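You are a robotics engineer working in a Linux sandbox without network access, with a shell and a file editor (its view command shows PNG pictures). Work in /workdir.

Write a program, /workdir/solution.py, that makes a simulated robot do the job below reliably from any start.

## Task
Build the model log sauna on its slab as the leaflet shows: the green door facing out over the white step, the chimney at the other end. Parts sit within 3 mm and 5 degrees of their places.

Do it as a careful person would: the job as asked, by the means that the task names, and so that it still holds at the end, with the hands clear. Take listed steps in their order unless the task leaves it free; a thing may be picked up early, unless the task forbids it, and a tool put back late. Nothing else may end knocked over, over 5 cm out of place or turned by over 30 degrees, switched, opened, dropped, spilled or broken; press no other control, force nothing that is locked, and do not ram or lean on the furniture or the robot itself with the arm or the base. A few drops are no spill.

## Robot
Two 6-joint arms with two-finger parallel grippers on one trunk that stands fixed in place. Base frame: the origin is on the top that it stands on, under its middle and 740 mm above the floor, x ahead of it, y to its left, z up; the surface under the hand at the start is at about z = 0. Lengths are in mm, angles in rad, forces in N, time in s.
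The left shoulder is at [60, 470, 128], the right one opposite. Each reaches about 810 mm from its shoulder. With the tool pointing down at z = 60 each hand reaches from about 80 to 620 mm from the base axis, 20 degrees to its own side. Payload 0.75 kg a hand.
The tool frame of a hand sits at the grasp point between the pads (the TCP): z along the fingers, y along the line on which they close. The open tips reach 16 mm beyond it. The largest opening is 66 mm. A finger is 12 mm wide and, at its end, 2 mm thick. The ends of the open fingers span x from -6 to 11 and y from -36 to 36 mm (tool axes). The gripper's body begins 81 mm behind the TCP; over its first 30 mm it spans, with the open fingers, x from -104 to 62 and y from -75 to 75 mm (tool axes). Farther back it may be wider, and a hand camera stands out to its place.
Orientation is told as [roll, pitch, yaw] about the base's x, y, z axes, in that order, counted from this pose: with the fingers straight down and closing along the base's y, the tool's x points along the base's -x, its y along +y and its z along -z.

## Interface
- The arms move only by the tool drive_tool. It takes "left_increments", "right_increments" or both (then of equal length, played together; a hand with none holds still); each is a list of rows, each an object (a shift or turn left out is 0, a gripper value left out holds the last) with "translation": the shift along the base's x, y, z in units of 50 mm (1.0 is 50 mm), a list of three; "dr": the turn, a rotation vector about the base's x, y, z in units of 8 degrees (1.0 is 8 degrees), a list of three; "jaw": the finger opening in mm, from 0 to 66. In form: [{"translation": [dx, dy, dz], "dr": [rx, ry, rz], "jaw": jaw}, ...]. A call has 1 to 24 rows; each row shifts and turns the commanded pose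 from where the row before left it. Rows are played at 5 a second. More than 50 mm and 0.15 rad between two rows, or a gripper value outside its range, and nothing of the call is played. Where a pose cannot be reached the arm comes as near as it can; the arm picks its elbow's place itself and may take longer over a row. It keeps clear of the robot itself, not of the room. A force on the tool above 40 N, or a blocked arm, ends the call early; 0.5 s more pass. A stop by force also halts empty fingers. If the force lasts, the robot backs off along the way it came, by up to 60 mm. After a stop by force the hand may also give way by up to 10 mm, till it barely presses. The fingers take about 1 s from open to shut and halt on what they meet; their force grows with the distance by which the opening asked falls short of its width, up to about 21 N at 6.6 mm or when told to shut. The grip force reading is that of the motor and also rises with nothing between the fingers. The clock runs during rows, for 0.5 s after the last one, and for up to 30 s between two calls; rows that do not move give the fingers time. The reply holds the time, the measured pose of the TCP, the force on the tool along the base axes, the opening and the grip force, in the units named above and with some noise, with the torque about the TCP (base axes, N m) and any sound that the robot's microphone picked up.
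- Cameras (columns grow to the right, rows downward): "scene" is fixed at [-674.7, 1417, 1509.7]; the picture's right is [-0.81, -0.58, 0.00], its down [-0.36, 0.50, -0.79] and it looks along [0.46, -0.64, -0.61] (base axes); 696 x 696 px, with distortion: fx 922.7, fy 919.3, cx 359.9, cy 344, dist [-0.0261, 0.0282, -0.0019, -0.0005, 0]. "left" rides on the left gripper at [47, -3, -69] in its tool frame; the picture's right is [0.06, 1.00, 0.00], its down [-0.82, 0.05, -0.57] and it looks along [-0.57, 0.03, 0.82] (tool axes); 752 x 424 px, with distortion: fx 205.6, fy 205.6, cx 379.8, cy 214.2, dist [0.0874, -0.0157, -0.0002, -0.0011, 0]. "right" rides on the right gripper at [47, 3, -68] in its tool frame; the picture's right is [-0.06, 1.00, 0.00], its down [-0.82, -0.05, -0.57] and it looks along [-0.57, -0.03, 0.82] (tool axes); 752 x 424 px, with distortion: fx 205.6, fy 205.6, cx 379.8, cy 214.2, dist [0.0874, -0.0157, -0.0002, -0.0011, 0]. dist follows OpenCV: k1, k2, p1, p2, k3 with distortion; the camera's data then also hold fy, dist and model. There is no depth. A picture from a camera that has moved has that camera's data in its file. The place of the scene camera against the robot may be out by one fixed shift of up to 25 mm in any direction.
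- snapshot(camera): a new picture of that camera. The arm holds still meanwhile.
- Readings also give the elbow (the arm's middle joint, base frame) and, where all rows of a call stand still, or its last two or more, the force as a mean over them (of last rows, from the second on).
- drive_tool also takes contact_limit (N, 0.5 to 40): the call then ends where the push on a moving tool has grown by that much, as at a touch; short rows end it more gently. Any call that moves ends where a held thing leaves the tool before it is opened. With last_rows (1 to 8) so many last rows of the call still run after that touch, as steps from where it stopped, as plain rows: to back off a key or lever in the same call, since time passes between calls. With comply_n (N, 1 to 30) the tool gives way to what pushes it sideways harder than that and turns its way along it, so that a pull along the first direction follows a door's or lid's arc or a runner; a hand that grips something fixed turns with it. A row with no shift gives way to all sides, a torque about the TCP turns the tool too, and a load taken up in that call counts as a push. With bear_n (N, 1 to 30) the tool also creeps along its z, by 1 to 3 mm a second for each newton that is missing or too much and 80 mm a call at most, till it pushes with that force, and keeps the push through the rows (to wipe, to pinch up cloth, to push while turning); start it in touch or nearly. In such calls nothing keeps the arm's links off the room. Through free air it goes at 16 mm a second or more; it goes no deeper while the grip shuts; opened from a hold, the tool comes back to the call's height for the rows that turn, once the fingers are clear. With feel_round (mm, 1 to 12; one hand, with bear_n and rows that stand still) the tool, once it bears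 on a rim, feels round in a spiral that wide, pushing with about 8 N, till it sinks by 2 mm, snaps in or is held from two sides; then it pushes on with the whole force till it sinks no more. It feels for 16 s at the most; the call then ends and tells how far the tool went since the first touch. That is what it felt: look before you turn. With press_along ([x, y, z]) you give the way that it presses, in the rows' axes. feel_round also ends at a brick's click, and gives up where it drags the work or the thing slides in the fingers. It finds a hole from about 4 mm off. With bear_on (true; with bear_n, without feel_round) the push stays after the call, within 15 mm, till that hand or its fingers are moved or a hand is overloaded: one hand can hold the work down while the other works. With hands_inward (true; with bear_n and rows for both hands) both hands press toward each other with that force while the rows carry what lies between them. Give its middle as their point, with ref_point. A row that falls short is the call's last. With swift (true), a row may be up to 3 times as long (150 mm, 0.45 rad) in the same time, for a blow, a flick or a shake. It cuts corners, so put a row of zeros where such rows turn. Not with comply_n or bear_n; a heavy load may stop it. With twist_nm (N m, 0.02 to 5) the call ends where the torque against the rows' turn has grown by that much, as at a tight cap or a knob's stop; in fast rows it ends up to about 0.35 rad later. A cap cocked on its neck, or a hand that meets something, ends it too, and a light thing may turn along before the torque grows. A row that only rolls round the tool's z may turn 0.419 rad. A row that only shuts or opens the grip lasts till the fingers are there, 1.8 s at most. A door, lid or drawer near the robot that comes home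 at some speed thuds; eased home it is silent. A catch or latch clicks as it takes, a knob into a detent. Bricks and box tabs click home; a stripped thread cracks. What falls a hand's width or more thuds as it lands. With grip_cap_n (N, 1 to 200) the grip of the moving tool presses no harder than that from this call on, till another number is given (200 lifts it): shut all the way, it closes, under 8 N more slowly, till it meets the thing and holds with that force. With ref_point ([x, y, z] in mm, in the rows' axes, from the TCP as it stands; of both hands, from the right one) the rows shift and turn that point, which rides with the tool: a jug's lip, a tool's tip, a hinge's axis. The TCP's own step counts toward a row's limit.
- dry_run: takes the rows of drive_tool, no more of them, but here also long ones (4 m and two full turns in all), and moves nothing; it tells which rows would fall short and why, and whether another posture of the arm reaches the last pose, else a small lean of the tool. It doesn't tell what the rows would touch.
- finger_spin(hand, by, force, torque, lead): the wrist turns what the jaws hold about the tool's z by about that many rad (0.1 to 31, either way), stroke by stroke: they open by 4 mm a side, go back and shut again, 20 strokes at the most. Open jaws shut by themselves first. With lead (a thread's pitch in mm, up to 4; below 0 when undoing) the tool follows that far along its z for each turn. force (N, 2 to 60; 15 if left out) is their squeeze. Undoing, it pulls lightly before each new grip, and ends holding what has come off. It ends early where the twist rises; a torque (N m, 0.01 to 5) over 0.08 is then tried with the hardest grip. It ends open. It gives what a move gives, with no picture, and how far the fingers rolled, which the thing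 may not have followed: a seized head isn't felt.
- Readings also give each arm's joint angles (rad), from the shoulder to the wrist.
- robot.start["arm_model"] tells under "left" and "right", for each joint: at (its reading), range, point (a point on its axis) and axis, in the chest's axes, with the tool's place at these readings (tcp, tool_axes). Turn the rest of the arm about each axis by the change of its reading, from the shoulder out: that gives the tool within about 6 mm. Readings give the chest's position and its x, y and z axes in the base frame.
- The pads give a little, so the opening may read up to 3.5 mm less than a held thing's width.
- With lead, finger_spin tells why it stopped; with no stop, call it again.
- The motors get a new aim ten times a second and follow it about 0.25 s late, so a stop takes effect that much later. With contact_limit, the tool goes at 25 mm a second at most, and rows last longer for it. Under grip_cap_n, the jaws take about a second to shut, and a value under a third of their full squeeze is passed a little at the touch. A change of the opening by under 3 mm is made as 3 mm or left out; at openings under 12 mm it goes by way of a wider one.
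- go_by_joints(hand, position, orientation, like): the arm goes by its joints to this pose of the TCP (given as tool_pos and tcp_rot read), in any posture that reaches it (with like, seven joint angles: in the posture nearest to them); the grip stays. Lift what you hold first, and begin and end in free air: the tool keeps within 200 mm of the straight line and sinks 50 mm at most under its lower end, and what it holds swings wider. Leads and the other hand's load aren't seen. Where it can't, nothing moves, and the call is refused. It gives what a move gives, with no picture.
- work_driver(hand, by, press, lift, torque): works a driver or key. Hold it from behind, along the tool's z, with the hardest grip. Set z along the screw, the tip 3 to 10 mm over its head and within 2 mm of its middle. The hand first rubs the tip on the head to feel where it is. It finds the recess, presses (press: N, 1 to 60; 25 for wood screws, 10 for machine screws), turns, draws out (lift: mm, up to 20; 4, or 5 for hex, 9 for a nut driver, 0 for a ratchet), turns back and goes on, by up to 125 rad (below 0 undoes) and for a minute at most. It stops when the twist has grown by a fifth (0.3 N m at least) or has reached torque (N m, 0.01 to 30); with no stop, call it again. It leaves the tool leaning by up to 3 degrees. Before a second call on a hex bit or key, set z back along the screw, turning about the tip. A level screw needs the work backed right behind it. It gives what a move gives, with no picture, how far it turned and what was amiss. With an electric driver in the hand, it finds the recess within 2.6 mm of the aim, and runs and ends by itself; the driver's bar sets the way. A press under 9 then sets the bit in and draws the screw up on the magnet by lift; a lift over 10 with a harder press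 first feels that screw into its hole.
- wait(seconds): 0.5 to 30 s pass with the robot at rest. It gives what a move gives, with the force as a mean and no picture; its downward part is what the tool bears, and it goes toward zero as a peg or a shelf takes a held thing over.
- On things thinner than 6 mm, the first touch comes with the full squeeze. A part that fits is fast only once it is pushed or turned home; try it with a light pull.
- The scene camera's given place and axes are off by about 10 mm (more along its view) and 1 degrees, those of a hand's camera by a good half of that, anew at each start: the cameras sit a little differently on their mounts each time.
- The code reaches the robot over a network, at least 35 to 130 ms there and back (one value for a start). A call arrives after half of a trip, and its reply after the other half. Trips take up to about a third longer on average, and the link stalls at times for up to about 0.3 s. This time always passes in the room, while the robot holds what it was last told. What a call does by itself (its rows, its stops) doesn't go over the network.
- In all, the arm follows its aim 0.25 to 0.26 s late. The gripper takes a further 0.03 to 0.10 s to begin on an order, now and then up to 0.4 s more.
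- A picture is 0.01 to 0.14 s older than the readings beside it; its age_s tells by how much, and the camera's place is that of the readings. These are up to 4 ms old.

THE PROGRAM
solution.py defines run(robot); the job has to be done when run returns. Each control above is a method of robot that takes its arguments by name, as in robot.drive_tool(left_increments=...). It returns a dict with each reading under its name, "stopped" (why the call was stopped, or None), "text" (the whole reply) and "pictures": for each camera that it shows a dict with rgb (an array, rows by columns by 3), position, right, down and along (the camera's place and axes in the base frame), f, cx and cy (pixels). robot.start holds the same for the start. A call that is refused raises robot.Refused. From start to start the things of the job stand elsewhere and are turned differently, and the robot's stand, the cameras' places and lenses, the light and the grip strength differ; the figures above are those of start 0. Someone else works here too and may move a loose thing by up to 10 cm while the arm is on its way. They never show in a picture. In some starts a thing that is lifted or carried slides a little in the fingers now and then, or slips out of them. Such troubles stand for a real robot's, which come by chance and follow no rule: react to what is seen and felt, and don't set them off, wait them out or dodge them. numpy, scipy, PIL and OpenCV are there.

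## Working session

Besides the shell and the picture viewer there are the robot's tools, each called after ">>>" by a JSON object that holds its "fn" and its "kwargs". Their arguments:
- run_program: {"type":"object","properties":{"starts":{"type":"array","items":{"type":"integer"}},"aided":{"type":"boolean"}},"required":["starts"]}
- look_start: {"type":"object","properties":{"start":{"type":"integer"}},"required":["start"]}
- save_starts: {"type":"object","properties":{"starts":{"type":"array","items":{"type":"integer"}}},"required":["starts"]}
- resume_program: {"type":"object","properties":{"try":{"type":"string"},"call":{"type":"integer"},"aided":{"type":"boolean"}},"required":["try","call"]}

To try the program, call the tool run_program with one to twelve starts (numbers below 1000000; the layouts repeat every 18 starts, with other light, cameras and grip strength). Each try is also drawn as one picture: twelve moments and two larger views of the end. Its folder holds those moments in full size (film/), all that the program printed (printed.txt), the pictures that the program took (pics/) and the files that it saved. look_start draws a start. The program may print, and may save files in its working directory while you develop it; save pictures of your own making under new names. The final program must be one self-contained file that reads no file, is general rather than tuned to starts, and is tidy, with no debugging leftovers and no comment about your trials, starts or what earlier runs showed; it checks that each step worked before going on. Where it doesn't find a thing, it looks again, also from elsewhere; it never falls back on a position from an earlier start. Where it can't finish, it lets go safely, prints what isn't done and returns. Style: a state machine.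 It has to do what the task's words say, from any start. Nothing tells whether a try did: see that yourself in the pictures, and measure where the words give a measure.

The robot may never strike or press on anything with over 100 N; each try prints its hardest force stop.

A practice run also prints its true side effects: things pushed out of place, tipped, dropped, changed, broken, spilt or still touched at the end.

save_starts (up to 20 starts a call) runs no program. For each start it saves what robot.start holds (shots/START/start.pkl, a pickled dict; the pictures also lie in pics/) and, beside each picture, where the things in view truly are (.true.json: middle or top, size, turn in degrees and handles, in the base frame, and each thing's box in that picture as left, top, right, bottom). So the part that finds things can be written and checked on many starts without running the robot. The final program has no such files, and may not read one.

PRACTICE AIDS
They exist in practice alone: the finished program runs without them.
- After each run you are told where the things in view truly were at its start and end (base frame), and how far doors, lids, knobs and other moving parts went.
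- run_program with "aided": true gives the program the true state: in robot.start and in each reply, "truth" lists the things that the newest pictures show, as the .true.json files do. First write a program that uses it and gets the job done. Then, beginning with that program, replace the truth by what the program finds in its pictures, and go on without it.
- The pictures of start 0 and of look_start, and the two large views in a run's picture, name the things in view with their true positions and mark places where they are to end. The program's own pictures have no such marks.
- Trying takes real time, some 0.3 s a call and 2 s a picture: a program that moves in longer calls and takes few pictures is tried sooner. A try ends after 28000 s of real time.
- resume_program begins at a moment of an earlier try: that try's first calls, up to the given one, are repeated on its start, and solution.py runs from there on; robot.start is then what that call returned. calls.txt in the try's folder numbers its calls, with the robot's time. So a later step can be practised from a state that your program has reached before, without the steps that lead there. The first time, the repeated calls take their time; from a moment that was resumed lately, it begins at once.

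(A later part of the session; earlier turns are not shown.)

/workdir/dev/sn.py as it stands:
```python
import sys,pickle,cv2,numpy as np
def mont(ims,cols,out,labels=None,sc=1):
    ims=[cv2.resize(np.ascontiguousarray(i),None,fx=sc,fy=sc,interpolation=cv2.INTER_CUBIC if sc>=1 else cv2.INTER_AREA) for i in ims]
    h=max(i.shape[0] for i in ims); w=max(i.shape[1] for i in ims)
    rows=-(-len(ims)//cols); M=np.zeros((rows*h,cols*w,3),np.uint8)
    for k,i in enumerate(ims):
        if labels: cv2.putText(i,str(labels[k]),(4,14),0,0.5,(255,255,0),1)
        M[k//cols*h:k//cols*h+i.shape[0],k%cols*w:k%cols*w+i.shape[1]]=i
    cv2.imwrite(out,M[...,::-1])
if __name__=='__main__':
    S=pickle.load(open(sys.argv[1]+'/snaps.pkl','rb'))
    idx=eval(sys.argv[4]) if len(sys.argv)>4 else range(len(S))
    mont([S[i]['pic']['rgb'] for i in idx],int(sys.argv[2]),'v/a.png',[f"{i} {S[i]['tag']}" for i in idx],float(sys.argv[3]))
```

View /workdir/v/a.png

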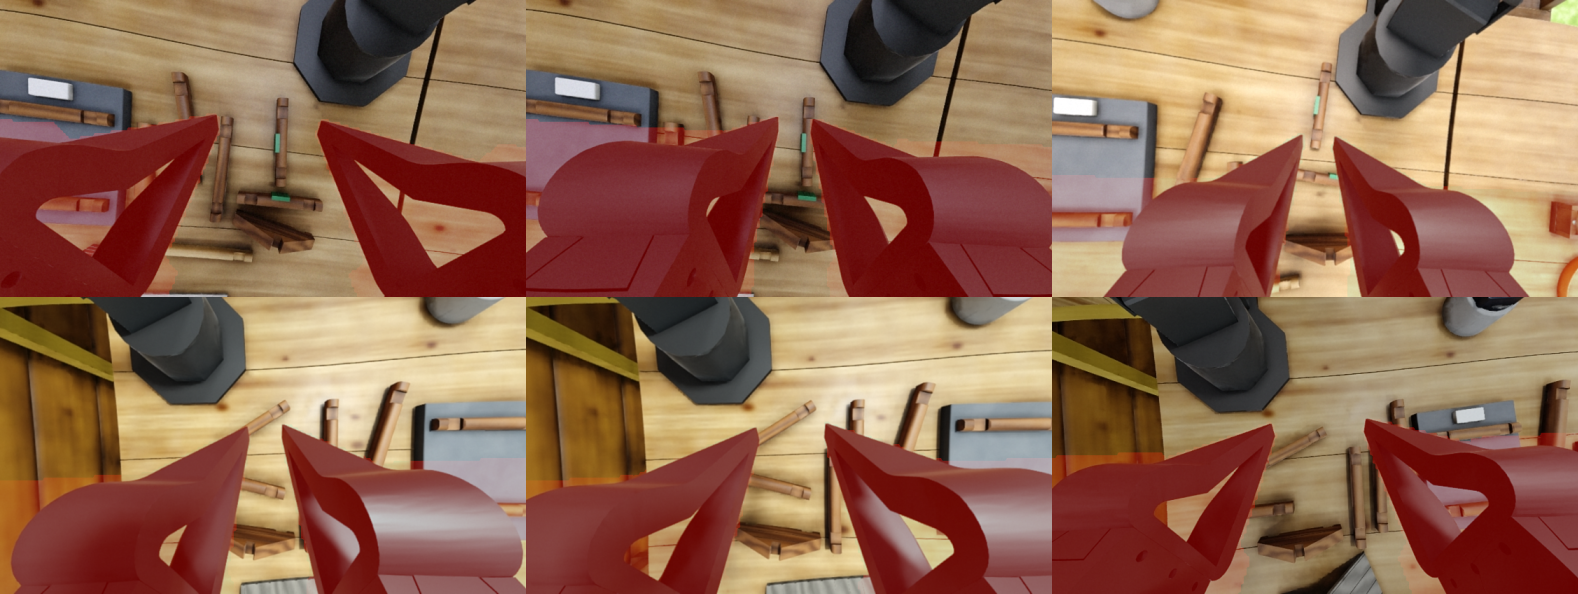

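```bash
cd /workdir && ls -la . src dev runs && cat src/a_head.py src/b_shapes.py
```

```text
.:
total 44
drwxr-xr-x  9 agent agent 4096 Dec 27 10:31 .
drwxr-xr-x 22 root  root  4096 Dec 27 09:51 ..
drwxr-xr-x  2 agent agent 4096 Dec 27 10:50 dev
drwxr-xr-x  2 agent agent 4096 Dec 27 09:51 pics
drwxr-xr-x  9 agent agent 4096 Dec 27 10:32 runs
drwxr-xr-x 20 agent agent 4096 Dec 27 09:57 shots
-rw-r--r--  1 agent agent 8038 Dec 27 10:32 solution.py
drwxr-xr-x  2 agent agent 4096 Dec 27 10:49 src
drwxr-xr-x  3 agent agent 4096 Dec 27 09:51 start0
drwxr-xr-x  2 agent agent 4096 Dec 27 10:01 v

dev:
total 72
drwxr-xr-x 2 agent agent 4096 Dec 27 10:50 .
drwxr-xr-x 9 agent agent 4096 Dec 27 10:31 ..
-rw-r--r-- 1 agent agent 1187 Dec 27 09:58 base0.py
-rw-r--r-- 1 agent agent 2407 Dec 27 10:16 base1.py
-rw-r--r-- 1 agent agent 1898 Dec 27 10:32 base2.py
-rw-r--r-- 1 agent agent 1316 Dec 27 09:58 ex1.py
-rw-r--r-- 1 agent agent  747 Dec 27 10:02 ex2.py
-rw-r--r-- 1 agent agent 2009 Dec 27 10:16 ex3.py
-rw-r--r-- 1 agent agent 1519 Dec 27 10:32 ex4.py
-rw-r--r-- 1 agent agent 3312 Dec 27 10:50 fing.py
-rw-r--r-- 1 agent agent 1559 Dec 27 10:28 geo.py
-rw-r--r-- 1 agent agent  160 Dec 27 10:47 hy.py
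-rw-r--r-- 1 agent agent 2336 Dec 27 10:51 lib.py
-rw-r--r-- 1 agent agent  696 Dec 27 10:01 mont.py
-rw-r--r-- 1 agent agent 6109 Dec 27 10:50 mounts.pkl
-rw-r--r-- 1 agent agent  828 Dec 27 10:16 sn.py
-rw-r--r-- 1 agent agent 1493 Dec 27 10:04 t1.py

runs:
total 36
drwxr-xr-x 9 agent agent 4096 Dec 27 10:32 .
drwxr-xr-x 9 agent agent 4096 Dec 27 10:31 ..
drwxr-xr-x 4 agent agent 4096 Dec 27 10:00 002_start0
drwxr-xr-x 4 agent agent 4096 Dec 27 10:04 003_start0
drwxr-xr-x 4 agent agent 4096 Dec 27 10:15 004_start0
drwxr-xr-x 4 agent agent 4096 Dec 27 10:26 005_start0
drwxr-xr-x 4 agent agent 4096 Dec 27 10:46 006_start0
drwxr-xr-x 4 agent agent 4096 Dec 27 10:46 006_start10
drwxr-xr-x 4 agent agent 4096 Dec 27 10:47 006_start3

src:
total 32
drwxr-xr-x 2 agent agent 4096 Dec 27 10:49 .
drwxr-xr-x 9 agent agent 4096 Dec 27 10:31 ..
-rw-r--r-- 1 agent agent 1414 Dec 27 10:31 a_head.py
-rw-r--r-- 1 agent agent 7476 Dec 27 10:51 b_shapes.py
-rw-r--r-- 1 agent agent 7739 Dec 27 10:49 c_edges.py
-rw-r--r-- 1 agent agent 3207 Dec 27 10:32 d_kin.py
"""Builds the model log sauna with two arms, guided by their hand cameras."""
import itertools

import cv2
import numpy as np
from scipy.spatial import ConvexHull
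from scipy.spatial.transform import Rotation


# ---------------------------------------------------------------- poses

def pose(at=(0, 0, 0), turn=(0, 0, 0)):
    """4 x 4 pose from a position and a rotation vector or matrix."""
    T = np.eye(4)
    T[:3, :3] = turn if np.ndim(turn) == 2 else cv2.Rodrigues(np.array(turn, float))[0]
    T[:3, 3] = at
    return T


def flat(x, y, z, yaw):
    return pose((x, y, z), (0, 0, yaw))


def inv(T):
    return pose(-T[:3, :3].T @ T[:3, 3], T[:3, :3].T)


def apply(T, points):
    return np.asarray(points, float) @ T[:3, :3].T + T[:3, 3]


def rotvec(R):
    return Rotation.from_matrix(R[:3, :3]).as_rotvec()


def nudge(step):
    """Pose of a small step (shift, rotation vector)."""
    return pose(step[:3], step[3:])


def step_of(T):
    return np.r_[T[:3, 3], rotvec(T)]


def adjoint(T):
    """Carries a small step from T's own frame into its parent's."""
    R = T[:3, :3]
    return np.block([[R, np.cross(T[:3, 3], R.T).T], [np.zeros((3, 3)), R]])


def yaw_of(T):
    return np.arctan2(T[1, 0], T[0, 0])


def wrap(angle, period=2 * np.pi):
    return (angle + period / 2) % period - period / 2


def unit(v):
    return v / np.maximum(np.linalg.norm(v, axis=-1, keepdims=True), 1e-12)


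# ---------------------------------------------------------------- the kit's shapes (mm)

TABLE, WOOD, PALE, SLATE, WHITE, GREEN, SHINGLE, BRICK, STONE, SOOT, FINGER = range(11)

DIM = dict(half_w=10., half_h=11.7, web=6., round=7.5, notch=10.65, chamfer=1.5, short=55., long=70.,
           slab_x=90., slab_y=115., slab_t=12., house_y=15., step_x=25., step_y0=-105., step_y1=-75., step_h=8.,
           door_x=18., door_y0=-13., door_y1=-3., door_z=11.7,
           g_eave=14., g_top=55., g_slot=7.65, g_floor=44., b_w=7., b_h=8.5, b_web=4.5, b_round=5.,
           r_x=92., r_y=105., r_slope=0.57, r_t=4.5, r_board=5., r_top=69., r_board_y=105., s_y=55., s_out=13., s_in=10.7,
           s_top=69., s_floor=57., c_body=10., c_cap=12., c_cap_t=4., c_flue=6., c_h=46.)


class Shape:
    """A solid made of convex pieces, each given as (material, corner points)."""

    def __init__(self, pieces):
        self.planes, self.materials, ends, normals, owners = [], [], [], [], []
        count = 0
        for index, (material, points) in enumerate(pieces):
            hull = ConvexHull(np.array(points, float))
            self.planes.append(np.unique(hull.equations.round(6), axis=0))
            self.materials.append(material)
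            for face, corners in enumerate(hull.simplices):
                for k, other in enumerate(hull.neighbors[face]):
                    pair = hull.equations[[face, other], :3]
                    if other > face and pair[0] @ pair[1] < 0.9999:
                        ends.append(np.delete(corners, k) + count)
                        normals.append(pair)
                        owners.append(index)
            count += len(points)
        self.points = np.vstack([points for _, points in pieces]).astype(float)
        self.ends, self.normals, self.owners = np.array(ends), np.array(normals), np.array(owners)
        self.sharp = (self.normals[:, 0] * self.normals[:, 1]).sum(1) < 0.65
        self.low, self.high = self.points.min(0), self.points.max(0)

    def cast(self, origin, rays):
        """Distance, material and surface normal of each ray's first hit."""
        depth, material, normal = np.full(len(rays), np.inf), np.zeros(len(rays), int), np.zeros((len(rays), 3))
        with np.errstate(divide='ignore', invalid='ignore'):
            a, b = (self.low - origin) / rays, (self.high - origin) / rays
            near = np.flatnonzero(np.minimum(a, b).max(1).clip(0) <= np.maximum(a, b).min(1))
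            for planes, made_of in zip(self.planes, self.materials) if len(near) else ():
                slope = rays[near] @ planes[:, :3].T
                reach = -(planes[:, :3] @ origin + planes[:, 3]) / slope
                entries = np.where(slope < 0, reach, -np.inf)
                enter = entries.max(1)
                hit = (enter > 0) & (enter < np.where(slope >= 0, reach, np.inf).min(1)) & (enter < depth[near])
                depth[near[hit]], material[near[hit]] = enter[hit], made_of
                normal[near[hit]] = planes[entries[hit].argmax(1), :3]
        return depth, material, normal


def box(xs, ys, zs):
    return list(itertools.product(xs, ys, zs))


def log_pieces(material, notch_at, half_w, half_h, web, radius, d, floor=-np.inf):
    """A log along x about its own middle, notched from above and below near both ends."""
    arc = np.radians([0, 30, 60, 90])
    section = [(sy * (half_w - radius + radius * np.cos(a)), max(sz * (half_h - radius + radius * np.sin(a)), floor))
               for sy in (-1, 1) for sz in (-1, 1) for a in arc]
    lip = half_h - d['chamfer']

    def end(x, inward):
        return ([(x, y, np.clip(z, -lip, lip)) for y, z in section]
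                + [(x + inward * d['chamfer'], y, z) for y, z in section])

    inner, outer = notch_at - d['notch'], notch_at + d['notch']
    pieces = [end(-inner, 1) + end(inner, -1)]
    for s in (-1, 1):
        pieces.append(end(s * outer, s) + [(s * (notch_at + 25), y, z) for y, z in section])
        pieces.append(box((s * inner, s * outer), (-half_w, half_w), (max(-web, floor), web)))
    return [(material, points) for points in pieces]


def kit(d):
    """The shapes by name. Logs have their origin on their axis, all else under its middle."""
    def log(notch_at, **more):
        return log_pieces(WOOD, notch_at, d['half_w'], d['half_h'], d['web'], d['round'], d, **more)

    def prism(outline, half):
        return [(x, y, z) for x, z in outline for y in (-half, half)]

    slab = [(SLATE, box((-d['slab_x'], d['slab_x']), (-d['slab_y'], d['slab_y']), (0, d['slab_t']))),
            (WHITE, box((-d['step_x'], d['step_x']), (d['step_y0'], d['step_y1']), (d['slab_t'], d['slab_t'] + d['step_h'])))]
    for s in (-1, 1):
        slab += [(m, np.array(p) + (0, d['house_y'] + s * d['long'], 18)) for m, p in log(d['short'], floor=-6.5)]
    door = [(GREEN, box((-d['door_x'], d['door_x']), (d['door_y0'], d['door_y1']), (-d['door_z'], d['door_z'])))]
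    foot, inner, outer = d['half_h'] - d['web'], d['short'] - d['notch'], d['short'] + d['notch']
    gable = [prism([(-inner, 0), (inner, 0), (inner, foot), (-inner, foot)], 10),
             prism([(-d['g_slot'], foot), (d['g_slot'], foot), (d['g_slot'], d['g_floor']), (-d['g_slot'], d['g_floor'])], 10)]
    roof = [(SHINGLE, box((-d['r_board'], d['r_board']), ys, (d['r_x'] * d['r_slope'], d['r_top'])))
            for ys in ((-d['r_board_y'], d['s_y'] - d['s_out']), (d['s_y'] + d['s_out'], d['r_board_y']))]
    for s in (-1, 1):
        gable.append(prism([(s * outer, 0), (s * 80, 0), (s * 80, foot), (s * outer, foot)], 10))
        gable.append(prism([(s * d['g_slot'], foot), (s * 80, foot), (s * 80, d['g_eave']), (s * d['g_slot'], d['g_top'])], 10))
        peak, tilt = (d['r_x'] - d['r_t'] * d['r_slope']) * d['r_slope'], d['r_t'] * d['r_slope']
        roof.append((SHINGLE, prism([(0, peak), (0, peak + d['r_t'] + tilt * d['r_slope']), (s * d['r_x'], d['r_t']), (s * (d['r_x'] - tilt), 0)], d['r_y'])))
        wall, around, heights = (s * d['s_in'], s * d['s_out']), (-d['s_out'], d['s_out']), (48, d['s_top'])
        roof.append((STONE, np.array(box(wall, around, heights)) + (0, d['s_y'], 0)))
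        roof.append((STONE, np.array(box(around, wall, heights)) + (0, d['s_y'], 0)))
    body, cap, flue = [(-d[k], d[k]) for k in ('c_body', 'c_cap', 'c_flue')]
    chimney = [(BRICK, box(body, body, (0, d['c_h'] - d['c_cap_t']))), (STONE, box(cap, cap, (d['c_h'] - d['c_cap_t'], d['c_h']))),
               (SOOT, box(flue, flue, (d['c_h'], d['c_h'] + 0.1)))]
    return dict(slab=slab, long=log(d['long']), short=log(d['short']), door=log(d['short']) + door,
                gable=[(WOOD, p) for p in gable], roof=roof, chimney=chimney,
                beam=log_pieces(PALE, d['long'], d['b_w'], d['b_h'], d['b_web'], d['b_round'], d))


SHAPES = {name: Shape(pieces) for name, pieces in kit(DIM).items()}


def finger(s):
    """A finger's pointed end in the tool's frame, with the jaws shut. Its first five corners give its outline."""
    return Shape([(FINGER, [(-15.06, s * 3.54, -20), (-2.04, 0, 15.73), (7.79, 0, 15.73), (7.79, s * 1.5, 15.73),
                            (14.9, s * 17.45, -20), (-2.04, s * 1.5, 15.73)])])


def whole_finger(s):
    tip = [(x, s * y, 15.73) for x in (-2.04, 7.79) for y in (0, 1.5)]
    return Shape([(FINGER, tip + [(-26, s * 6, -50), (-26, s * 31, -50), (21, s * 31, -50), (21, s * 6, -50)]),
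                  (FINGER, box((-40, 30), (s * 5.5, s * 120), (-47, -100)))])
```

```bash
cd /workdir && cat src/c_edges.py src/d_kin.py dev/lib.py
```

```text
# ---------------------------------------------------------------- outlines in pictures

# Each material's brightness, red-to-green and green-to-blue ratio, as logarithms.
COLOURS = np.array([(4.85, .18, .29), (4.4, .38, .33), (5.2, .12, .25), (4.4, -.06, -.14), (5.4, 0, -.02),
                    (4.4, -.55, .3), (4.65, 0, -.02), (4.1, .6, .15), (4.8, 0, 0), (3.7, 0, 0), (3.4, .03, .05)])
TO_COLOUR = np.array([(1 / 3, 1 / 3, 1 / 3), (1, -1, 0), (0, 1, -1)])
SHADING = np.diag([.3, .04, .06]) ** 2 + np.outer([0, .04, .06], [0, .04, .06])
BLACK_LEVEL = 12.


class Lens:
    def __init__(self, picture):
        self.focal, self.centre = np.array([picture['f'], picture['fy']]), np.array([picture['cx'], picture['cy']])
        self.dist, self.size = np.array(picture['dist'], float), np.array(picture['rgb'].shape[1::-1])
        matrix = np.array([[self.focal[0], 0, self.centre[0]], [0, self.focal[1], self.centre[1]], [0, 0, 1]])
        grid = np.stack(np.meshgrid(*[np.arange(1.5, n, 4) for n in self.size]), -1)
        until = (cv2.TERM_CRITERIA_COUNT, 50, 0)
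        plane = cv2.undistortPointsIter(grid.reshape(-1, 1, 2), matrix, self.dist, None, None, until).reshape(grid.shape)
        self.rays = np.dstack([plane, np.ones(grid.shape[:2])])
        self.widest = (plane ** 2).sum(-1).max()

    def project(self, points):
        """Pixels of points in the camera's frame; far off the picture for those it cannot see."""
        x, y = np.moveaxis(points[..., :2] / np.maximum(points[..., 2:], 1e-6), -1, 0)
        k1, k2, p1, p2, k3 = self.dist
        r2 = x * x + y * y
        gain = 1 + r2 * (k1 + r2 * (k2 + r2 * k3))
        bent = np.stack([x * gain + 2 * p1 * x * y + p2 * (r2 + 2 * x * x), y * gain + p1 * (r2 + 2 * y * y) + 2 * p2 * x * y], -1)
        return np.where((r2 < self.widest)[..., None], bent * self.focal + self.centre, -1e4)


def sample(image, pixels, border=0):
    flat_pixels = pixels.reshape(-1, 2).astype(np.float32)
    padded = np.resize(flat_pixels, (-(-len(flat_pixels) // 512), 512, 2))
    values = cv2.remap(image, padded, None, cv2.INTER_LINEAR, borderValue=(border,) * 4)
    return values.reshape(-1, *image.shape[2:])[:len(flat_pixels)].reshape(pixels.shape[:-1] + image.shape[2:])


def cast(scene, rays):
    """First hit of each ray among the (shape, pose in the camera's frame) of a scene."""
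    depth, material = np.full(len(rays), np.inf), np.full(len(rays), TABLE)
    normal, index = np.zeros((len(rays), 3)), np.full(len(rays), -1)
    for k, (shape, T) in enumerate(scene):
        d, m, n = shape.cast(inv(T)[:3, 3], rays @ T[:3, :3])
        hit = d < depth
        depth[hit], material[hit], normal[hit], index[hit] = d[hit], m[hit], n[hit] @ T[:3, :3].T, k
    return depth, material, normal, index


class Outline:
    """Points on the visible edges of some members of a scene, and the materials on both sides."""

    def __init__(self, lens, clear, scene, members, spacing=5.):
        columns = []
        for k in members:
            shape, T = scene[k]
            a, b = shape.points[shape.ends.T]
            facing = np.einsum('efk,ek->ef', shape.normals, inv(T)[:3, 3] - a) > 0
            edges = np.flatnonzero((facing[:, 0] != facing[:, 1]) | (facing[:, 0] & shape.sharp))
            length = np.linalg.norm(b - a, axis=1)[edges]
            counts = np.where(length > 2.4, np.ceil(length / 1.2), 0).astype(int)
            edge = np.repeat(edges, counts)
            share = np.concatenate([np.zeros(0)] + [(np.arange(n) + 0.5) / n for n in counts])
            local = a[edge] + share[:, None] * (b - a)[edge]
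            columns.append((np.full(len(edge), k), edge, share, local, apply(T, local), unit(b - a)[edge] @ T[:3, :3].T))
        self.member, self.edge, self.share, self.local, self.point, self.along = map(np.concatenate, zip(*columns))
        self.pixel = lens.project(self.point)
        self.tangent = (lens.project(self.point + 0.05 * self.along) - self.pixel) / 0.05
        stride = 1.2 * np.linalg.norm(self.tangent, axis=1)
        seen = (self.pixel > 0).all(1) & (self.pixel < lens.size - 1).all(1) & (stride > 0.15) & (stride < 100)
        travelled = np.cumsum(np.where(seen, stride, 0)) // spacing
        self.keep(seen & (np.diff(travelled, prepend=-1) > 0))
        if len(self.point):
            self.keep(sample(clear, self.pixel) > 0.99)
        self.tangent = unit(self.tangent)
        self.normal = self.tangent[:, ::-1] * (1, -1)
        across = unit(np.cross(self.point, self.along))
        rate = ((lens.project(self.point + 0.05 * across) - self.pixel) * self.normal).sum(1) / 0.05
        self.across = across / np.where(abs(rate) > 1e-3, rate, 1e-3)[:, None]
        sides = [cast(scene, self.point + s * 0.4 * self.across) for s in (-1, 1)]
        depth, self.material, normal, index = (np.stack(pair, 1) for pair in zip(*sides))
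        distance = np.linalg.norm(self.point, axis=1)
        behind = (depth.clip(0, 9) - 1) * distance[:, None]
        near = np.minimum(behind[:, 0], behind[:, 1])
        self.step = abs(behind[:, 0] - behind[:, 1]) > 3
        differ = self.step | (self.material[:, 0] != self.material[:, 1]) | ((normal[:, 0] * normal[:, 1]).sum(1) < 0.65)
        own = ((index == self.member[:, None]) & (behind < 9)).any(1)
        self.keep((near > -1.5) & own & differ)

    def keep(self, chosen):
        vars(self).update({name: column[chosen] for name, column in vars(self).items()})

    def responses(self, image, clear, reach):
        """Colours and edge strength along each point's normal, in steps of one pixel."""
        offsets = np.arange(-reach - 3, reach + 4)
        line = self.pixel[:, None] + offsets[:, None] * self.normal[:, None]
        profile = sum(sample(image, line + t * self.tangent[:, None]) for t in (-1.5, 0, 1.5)) / 3
        slope = profile[:, 2:] - profile[:, :-2]
        level = (profile[:, 2:] + profile[:, :-2]) / 2
        change = COLOURS[self.material[:, 1]] - COLOURS[self.material[:, 0]]
        same = self.material[:, 0] == self.material[:, 1]
        change[same] = (0.4, 0, 0)
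        axis = change @ np.linalg.inv(SHADING)
        axis = (axis / (axis * change).sum(1, keepdims=True)) @ TO_COLOUR
        strength = np.einsum('nkc,nc->nk', slope / level, axis)
        strength[same] = abs(strength[same])
        free = sample(clear, line) > 0.99
        return slope, level, axis, same, np.where(free[:, 2:] & free[:, :-2], strength, 0)

    def match(self, image, clear, reach):
        """Finds each point's edge in the picture: sets its offset in pixels, its weight and its plane of sight."""
        slope, level, axis, same, strength = self.responses(image, clear, reach)
        offsets, rows = np.arange(-reach, reach + 1), np.arange(len(strength))
        inner = strength[:, 2:-2]
        peaks = np.where((inner >= strength[:, 1:-3]) & (inner >= strength[:, 3:-1]), inner.clip(0, 1), 0)
        best = (peaks * np.exp(-0.5 * (offsets / (0.8 * reach)) ** 2)).argmax(1)
        height = peaks[rows, best]
        window = slope[rows[:, None], best[:, None] + np.arange(5)] / level[rows, best + 2][:, None]
        fine = np.einsum('nkc,nc->nk', window, axis)
        fine *= np.sign(fine[:, 2:3])
        top = fine[:, 1:4].argmax(1) + 1
        left, middle, right = (fine[rows, top + k] for k in (-1, 0, 1))
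        vertex = (0.5 * (left - right) / np.minimum(left - 2 * middle + right, -1e-6)).clip(-0.7, 0.7)
        self.offset = offsets[best] + top - 2 + vertex
        self.weight = ((height - 0.1) / 0.2).clip(0, 1) * np.where(same, 0.3, 1)
        sight = unit(np.cross(self.point + self.offset[:, None] * self.across, self.along))
        self.sight = sight / (sight * self.across).sum(1, keepdims=True)


# ---------------------------------------------------------------- arm kinematics

JOINTS = [0, 1, 3, 4, 5, 6]
DOWN = np.diag([-1., 1., -1., 1.])


class Chain:
    """Kinematics of one arm, taken from the robot's own description of it."""

    def __init__(self, start, side):
        model = start['arm_model'][side]
        chest = pose(start['chest position'])
        axes, points = unit(np.array(model['axis'])[JOINTS]), apply(chest, np.array(model['point'])[JOINTS])
        self.limits = np.array(model['range'])[JOINTS]
        T, zero_axes, zero_points = np.eye(4), [], []
        for axis, point, angle in zip(axes, points, np.array(model['at'])[JOINTS]):
            zero_axes.append(T[:3, :3] @ axis)
            zero_points.append(apply(T, point))
            T = T @ pose(point) @ pose(turn=-angle * axis) @ pose(-point)
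        self.sign = np.round(np.sum(zero_axes, axis=1))
        self.shoulder = zero_points[1].round()
        self.upper = (zero_points[2] - self.shoulder) * (1, 0, 1)
        self.fore = np.linalg.norm(zero_points[4] - zero_points[2])
        self.hand = np.linalg.norm(apply(chest, model['tcp']) - points[4])

    def frames(self, q):
        """The frame of each joint and, last, of the tool."""
        T, frames = np.eye(4), []
        offsets = [self.shoulder, (0, 0, 0), self.upper, (0, 0, self.fore), (0, 0, 0), (0, 0, 0)]
        for offset, axis, angle in zip(offsets, np.eye(3)[[2, 1, 1, 2, 1, 2]], q * self.sign):
            T = T @ pose(offset, axis * angle)
            frames.append(T)
        return frames + [T @ pose((0, 0, self.hand))]

    def tool(self, q):
        return self.frames(q)[-1]

    def jacobian(self, q):
        """The tool's step, in its own frame, for a turn of each joint."""
        *joints, tool = self.frames(q)
        return np.array([adjoint(inv(tool) @ T)[:, 3 + k] * s for T, k, s in zip(joints, (2, 1, 1, 2, 1, 2), self.sign)]).T

    def slack(self, T):
        """How far the wrist could still be stretched out at this tool pose."""
        return np.linalg.norm(self.upper) + self.fore - np.linalg.norm(T[:3, 3] - self.hand * T[:3, 2] - self.shoulder)

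    def solve(self, T):
        """Joint angles, elbow up, that reach the pose or come nearest to it."""
        wrist = T[:3, 3] - self.hand * T[:3, 2] - self.shoulder
        upper, far = np.linalg.norm(self.upper), np.linalg.norm(wrist)
        heading, lean = np.arctan2(wrist[1], wrist[0]), np.arctan2(np.hypot(*wrist[:2]), wrist[2])
        first = lean - np.arccos(np.clip((far ** 2 + upper ** 2 - self.fore ** 2) / (2 * far * upper), -1, 1))
        second = lean + np.arccos(np.clip((far ** 2 - upper ** 2 + self.fore ** 2) / (2 * far * self.fore), -1, 1))
        M = (pose(turn=(0, 0, heading)) @ pose(turn=(0, second, 0)))[:3, :3].T @ T[:3, :3]
        shoulder = first - np.arctan2(self.upper[0], self.upper[2])
        return self.sign * [heading, shoulder, second - shoulder, np.arctan2(M[1, 2], M[0, 2]),
                            np.arccos(np.clip(M[2, 2], -1, 1)), np.arctan2(M[2, 1], -M[2, 0])]


def read_tool(reply, side):
    return pose(reply[side + '_tool_pos'], Rotation.from_euler('xyz', reply[side + '_tcp_rot']).as_matrix()) @ DOWN


import pickle,sys,json,time,glob
exec(''.join(open(f).read() for f in sorted(glob.glob('/workdir/src/[a-d]_*.py'))))
np.set_printoptions(precision=2,suppress=True,linewidth=200)
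sys.path.insert(0,'/workdir/dev')
from sn import mont
KIND={'slate slab':'slab','long log':'long','short log':'short','door log':'door','gable':'gable','ridge beam':'beam','model roof':'roof','model chimney':'chimney'}
REST={'long':11.7,'short':11.7,'door':11.7,'beam':8.5}
def truth_bodies(things):
    out=[]
    for t in things:
        k=KIND.get(t['name'])
        if k:
            T=flat(t['centre'][0],t['centre'][1],REST.get(k,0),np.radians(t['yaw']))
            if k=='door': T=T@pose((0,1.5,0))
            out.append([k,T])
    return out
def truth(s): return truth_bodies(json.load(open(f'/workdir/shots/{s%18}/pics/000_scene.true.json'))['things'])
def cam_pose(p):
    U,_,V=np.linalg.svd(np.c_[p['right'],p['down'],p['along']]); return pose(p['position'],U@V)
def prep(p): return p['rgb'].astype(np.float32)+BLACK_LEVEL
def draw(rgb,o,sc=2,crop=None,gain=1.3):
    im=cv2.resize((255*(rgb/255.)**(1/gain)).astype(np.uint8),None,fx=sc,fy=sc,interpolation=cv2.INTER_CUBIC)
    for i in range(len(o.pixel)):
        p=(o.pixel[i]+.5)*sc-.5
        w=o.weight[i] if hasattr(o,'weight') else 1
        if hasattr(o,'offset') and w>0:
            q=p+o.offset[i]*o.normal[i]*sc; cv2.line(im,tuple(np.round(p*16).astype(int).tolist()),tuple(np.round(q*16).astype(int).tolist()),(255,0,255),1,cv2.LINE_8,4)
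        cv2.circle(im,tuple(np.round(p*16).astype(int).tolist()),16,(0,255,0) if w>.5 else (0,255,255) if w>0 else (255,0,0),-1,cv2.LINE_8,4)
    if crop: im=im[crop[1]*sc:crop[3]*sc,crop[0]*sc:crop[2]*sc]
    return np.ascontiguousarray(im)
FD=dict(z1=-25.,x0=6.,x1=14.,x0b=6.,x1b=14.,t0=2.,t1=17.,i1=0.,tz=16.)
def finger_pieces(d,s=1):
    return [(FINGER,[(x,s*y,d['tz']) for x in(-d['x0b'],d['x0']) for y in(0,d['t0'])]+[(x,s*y,d['z1']) for x in(-d['x1b'],d['x1']) for y in(d['i1'],d['t1'])])]
WF={s:whole_finger(s) for s in(-1,1)}
def clear_mask(lens,M,w):
    d=cast([(WF[s],inv(M)@pose((0,s*w/2,0))) for s in(-1,1)],lens.rays.reshape(-1,3))[0].reshape(lens.rays.shape[:2])
    m=cv2.resize(np.isinf(d).astype(np.float32),tuple(lens.size),interpolation=cv2.INTER_LINEAR)
    return cv2.erode((m>0.5).astype(np.float32),np.ones((5,5)))
```

```bash
cd /workdir && cat dev/base2.py dev/ex4.py dev/fing.py
```

```text
import pickle
np.set_printoptions(precision=3,suppress=True,linewidth=200)
LOG=open('log.txt','w'); SNAPS=[]; MOVES=[]
def say(*a): print(*a,file=LOG,flush=True)
def clean(w): return {k:v for k,v in w.items() if k not in('pictures','text','truth')}
class XArm:
    def __init__(s,robot,h):
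        s.r=robot; s.h=h; s.ch=Chain(robot.start,h); s.T=read_tool(robot.start,h); s.last=robot.start
    def path(s,Ts,jaw=None,still=0,**kw):
        rows=[]; T0=s.T
        for T in Ts:
            rows.append(dict(translation=list((T[:3,3]-T0[:3,3])/50),dr=list(rotvec(T[:3,:3]@T0[:3,:3].T)/np.radians(8)))); T0=T
        rows+=[dict(translation=[0,0,0]) for _ in range(still)]
        if jaw is not None: rows[0]['jaw']=jaw
        for i in range(0,len(rows),24):
            o=s.last=s.r.drive_tool(**{s.h+'_increments':rows[i:i+24]},**kw)
        s.T=Ts[-1]
        extra=[k for k in o if not k.startswith(('left_','right_','chest')) and k not in('text','t','stopped','truth','pictures') and 'allow' not in k]
        if extra or o['stopped']: say(s.h,o['stopped'],{k:o[k] for k in extra}); s.T=read_tool(o,s.h)
        MOVES.append(dict(hand=s.h,path=Ts,read=clean(o),ok=not(extra or o['stopped'])))
        return o
    def go(s,T,step=40,**kw):
        q0,q1=s.ch.solve(s.T),s.ch.solve(T)
        n=int(max(1,np.ceil(np.linalg.norm(T[:3,3]-s.T[:3,3])/step*1.15),np.ceil(np.abs(q1-q0).sum()/0.14)))
        Ts=[]
        for k in range(1,n+1):
            X=s.ch.tool(q0+(q1-q0)*k/n); X[2,3]=s.T[2,3]+(T[2,3]-s.T[2,3])*k/n; Ts.append(X)
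        return s.path(Ts[:-1]+[T],**kw)
    def snap(s,tag=''):
        w=s.r.wait(seconds=0.5)
        o=s.r.snapshot(camera=s.h); SNAPS.append(dict(tag=tag,hand=s.h,pic=o['pictures'][s.h],read=clean(w),cmd=s.T,move=len(MOVES)))
def dump(robot): pickle.dump(SNAPS,open('snaps.pkl','wb')); pickle.dump(dict(moves=MOVES,start=robot.start),open('moves.pkl','wb'))
def run(robot):
    A={h:XArm(robot,h) for h in('left','right')}
    rng=np.random.default_rng(int(robot.start['left_tool_pos'][0]*10))
    slab=[t for t in robot.start['truth'] if t['name']=='slate slab'][0]['centre']
    try:
        for h,sg in(('left',1),('right',-1)): A[h].go(flat(230,sg*470,250,0)@DOWN)
        for h,sg in(('left',1),('right',-1)):
            a=A[h]
            a.go(flat(250,sg*330,200,0)@pose(turn=(0,0.6,0))@DOWN)
            for j in (66,44,22,6): a.path([a.T],jaw=j,still=4); a.snap('jaw')
            a.path([a.T],jaw=66,still=4)
            n=0
            while n<44:
                near=n<30
                yaw=rng.uniform(-2.2,2.2) if n%2 else rng.choice([0,-np.pi/2,np.pi/2])
                p=np.r_[np.array(slab[:2])+rng.uniform(-70,70,2),rng.uniform(75,170)] if near else np.r_[rng.uniform(200,450),sg*rng.uniform(150,420),rng.uniform(110,190)]
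                T=flat(*p,yaw)@pose(turn=(0,rng.uniform(0,0.4) if n%3==0 else 0,0))@DOWN
                q=a.ch.solve(T)
                if a.ch.slack(T)<12 or abs(q[5])>2.9 or np.hypot(*(T[:2,3]-a.ch.shoulder[:2]))<220: continue
                n+=1
                if a.T[2,3]<130: a.go(pose((0,0,25))@a.T) if a.ch.slack(pose((0,0,25))@a.T)>5 else None
                a.go(T); a.snap('near' if near else 'far')
                if n%4==0:
                    a.go(pose(rng.normal(0,6,3)*[1,1,.5]+np.r_[unit(a.ch.shoulder[:2]-T[:2,3])*4,0])@T); a.snap('step')
            a.go(flat(230,sg*470,250,0)@DOWN)
    finally: dump(robot)
exec(open('dev/lib.py').read())
views=[]
for s in (0,3,10):
  S=pickle.load(open(f'runs/006_start{s}/snaps.pkl','rb'))
  for x in S:
    if x['tag']=='jaw': h=x['hand']; views.append(((s,h),x['pic'],x['read'][h+'_gripper_width']))
NOM={}
for s in range(18):
  d=pickle.load(open(f'shots/{s}/start.pkl','rb'))
  for h in('left','right'):
    views.append(((s,h),d['pictures'][h],d[h+'_gripper_width'])); NOM[(s,h)]=inv(read_tool(d,h))@cam_pose(d['pictures'][h])
lens=Lens(views[0][1]); clear=np.ones((424,752),np.float32)
FD=dict(z1=-20.,x0=6.,x1=17.,x0b=6.,x1b=17.,t0=1.,t1=20.,i1=2.,tz=16.,i0=0.)
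def finger_pieces(d,s=1):
    return [(FINGER,[(d['x0'],s*d['i0'],d['tz']),(-d['x0b'],s*d['i0'],d['tz']),(-d['x1b'],s*d['i1'],d['z1']),(d['x0'],s*d['t0'],d['tz']),(d['x1'],s*d['t1'],d['z1']),(-d['x0b'],s*d['t0'],d['tz'])])]
keys=list(NOM); M={k:NOM[k].copy() for k in keys}
free=['x0','x0b','x1','x1b','t0','t1','i1','tz','i0']
FD0=dict(FD)
for it,reach in enumerate([25,25,20,12,8,5,4,3,3,3]):
    sh={s:Shape(finger_pieces(FD,s)) for s in(-1,1)}
    n=6*len(keys)+len(free); H=np.zeros((n,n)); g=np.zeros(n); res=[]; ims=[]
    for key,p,w in views:
        Ts=[inv(M[key])@pose((0,s*w/2,0)) for s in(-1,1)]
        o=Outline(lens,clear,[(sh[-1],Ts[0]),(sh[1],Ts[1])],[0,1],3)
        e=np.array([sorted(sh[2*m-1].ends[k]) for m,k in zip(o.member,o.edge)])
        o.keep(np.array([tuple(x) in((0,1),(1,2),(3,4)) for x in e])&(o.local[:,2]>-17))
        o.match(prep(p),clear,reach)
        X=apply(M[key],o.point); N=o.sight@M[key][:3,:3].T
        r=(o.sight*o.point).sum(1)
        J=np.zeros((len(r),n)); i=6*keys.index(key)
        J[:,i:i+6]=-np.c_[o.sight,np.cross(o.point,o.sight)]
        for a,nm in enumerate(free):
            d2=dict(FD); d2[nm]+=1
            for m in(0,1):
                s=2*m-1; dP=np.array(finger_pieces(d2,s)[0][1])-sh[s].points; sel=o.member==m; en=sh[s].ends[o.edge[sel]]
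                dX=dP[en[:,0]]*(1-o.share[sel,None])+dP[en[:,1]]*o.share[sel,None]
                J[sel,6*len(keys)+a]=(dX*N[sel]).sum(1)
        wt=o.weight/(1+(r/(reach/4))**2)
        H+=J.T@(J*wt[:,None]); g+=J.T@(wt*r); res.append(r[o.weight>.5])
        if it==9 and len(ims)<40: ims.append(draw(p['rgb'],o,2,(180,140,580,300),2))
    for k,key in enumerate(keys):
        W=np.r_[[1/3.]*3,[1/0.006]*3]**2*3; H[6*k:6*k+6,6*k:6*k+6]+=np.diag(W); g[6*k:6*k+6]+=W*step_of(inv(NOM[key])@M[key])
    for a,nm in enumerate(free):
        W=(1e4 if it<4 and nm in('x0','x0b','t0','tz','i0') else 0.01); H[6*len(keys)+a,6*len(keys)+a]+=W; g[6*len(keys)+a]+=W*(FD[nm]-FD0[nm])
    dx=-np.linalg.solve(H,g)
    for k,key in enumerate(keys): M[key]=M[key]@nudge(dx[6*k:6*k+6])
    for a,nm in enumerate(free): FD[nm]+=dx[6*len(keys)+a]
    if FD['t0']<FD['i0']+.05: FD['t0']=FD['i0']+.05
    print(reach,np.median(abs(np.concatenate(res))).round(2),{k:round(float(v),2) for k,v in FD.items()})
E=np.array([step_of(M[k]@inv(NOM[k])) for k in keys]); E2=np.array([step_of(inv(NOM[k])@M[k]) for k in keys])
print('cam shift in tool axes',np.array([M[k][:3,3]-NOM[k][:3,3] for k in keys])[:12]); print(E2.std(0)*[1,1,1,57,57,57],E2.mean(0)*[1,1,1,57,57,57])
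print([round(float(np.median(abs(r))),2) for r in res])
pickle.dump(M,open('dev/mounts.pkl','wb'))
mont([ims[i] for i in(0,3,5,10,16,22)],2,'v/a.png')
```

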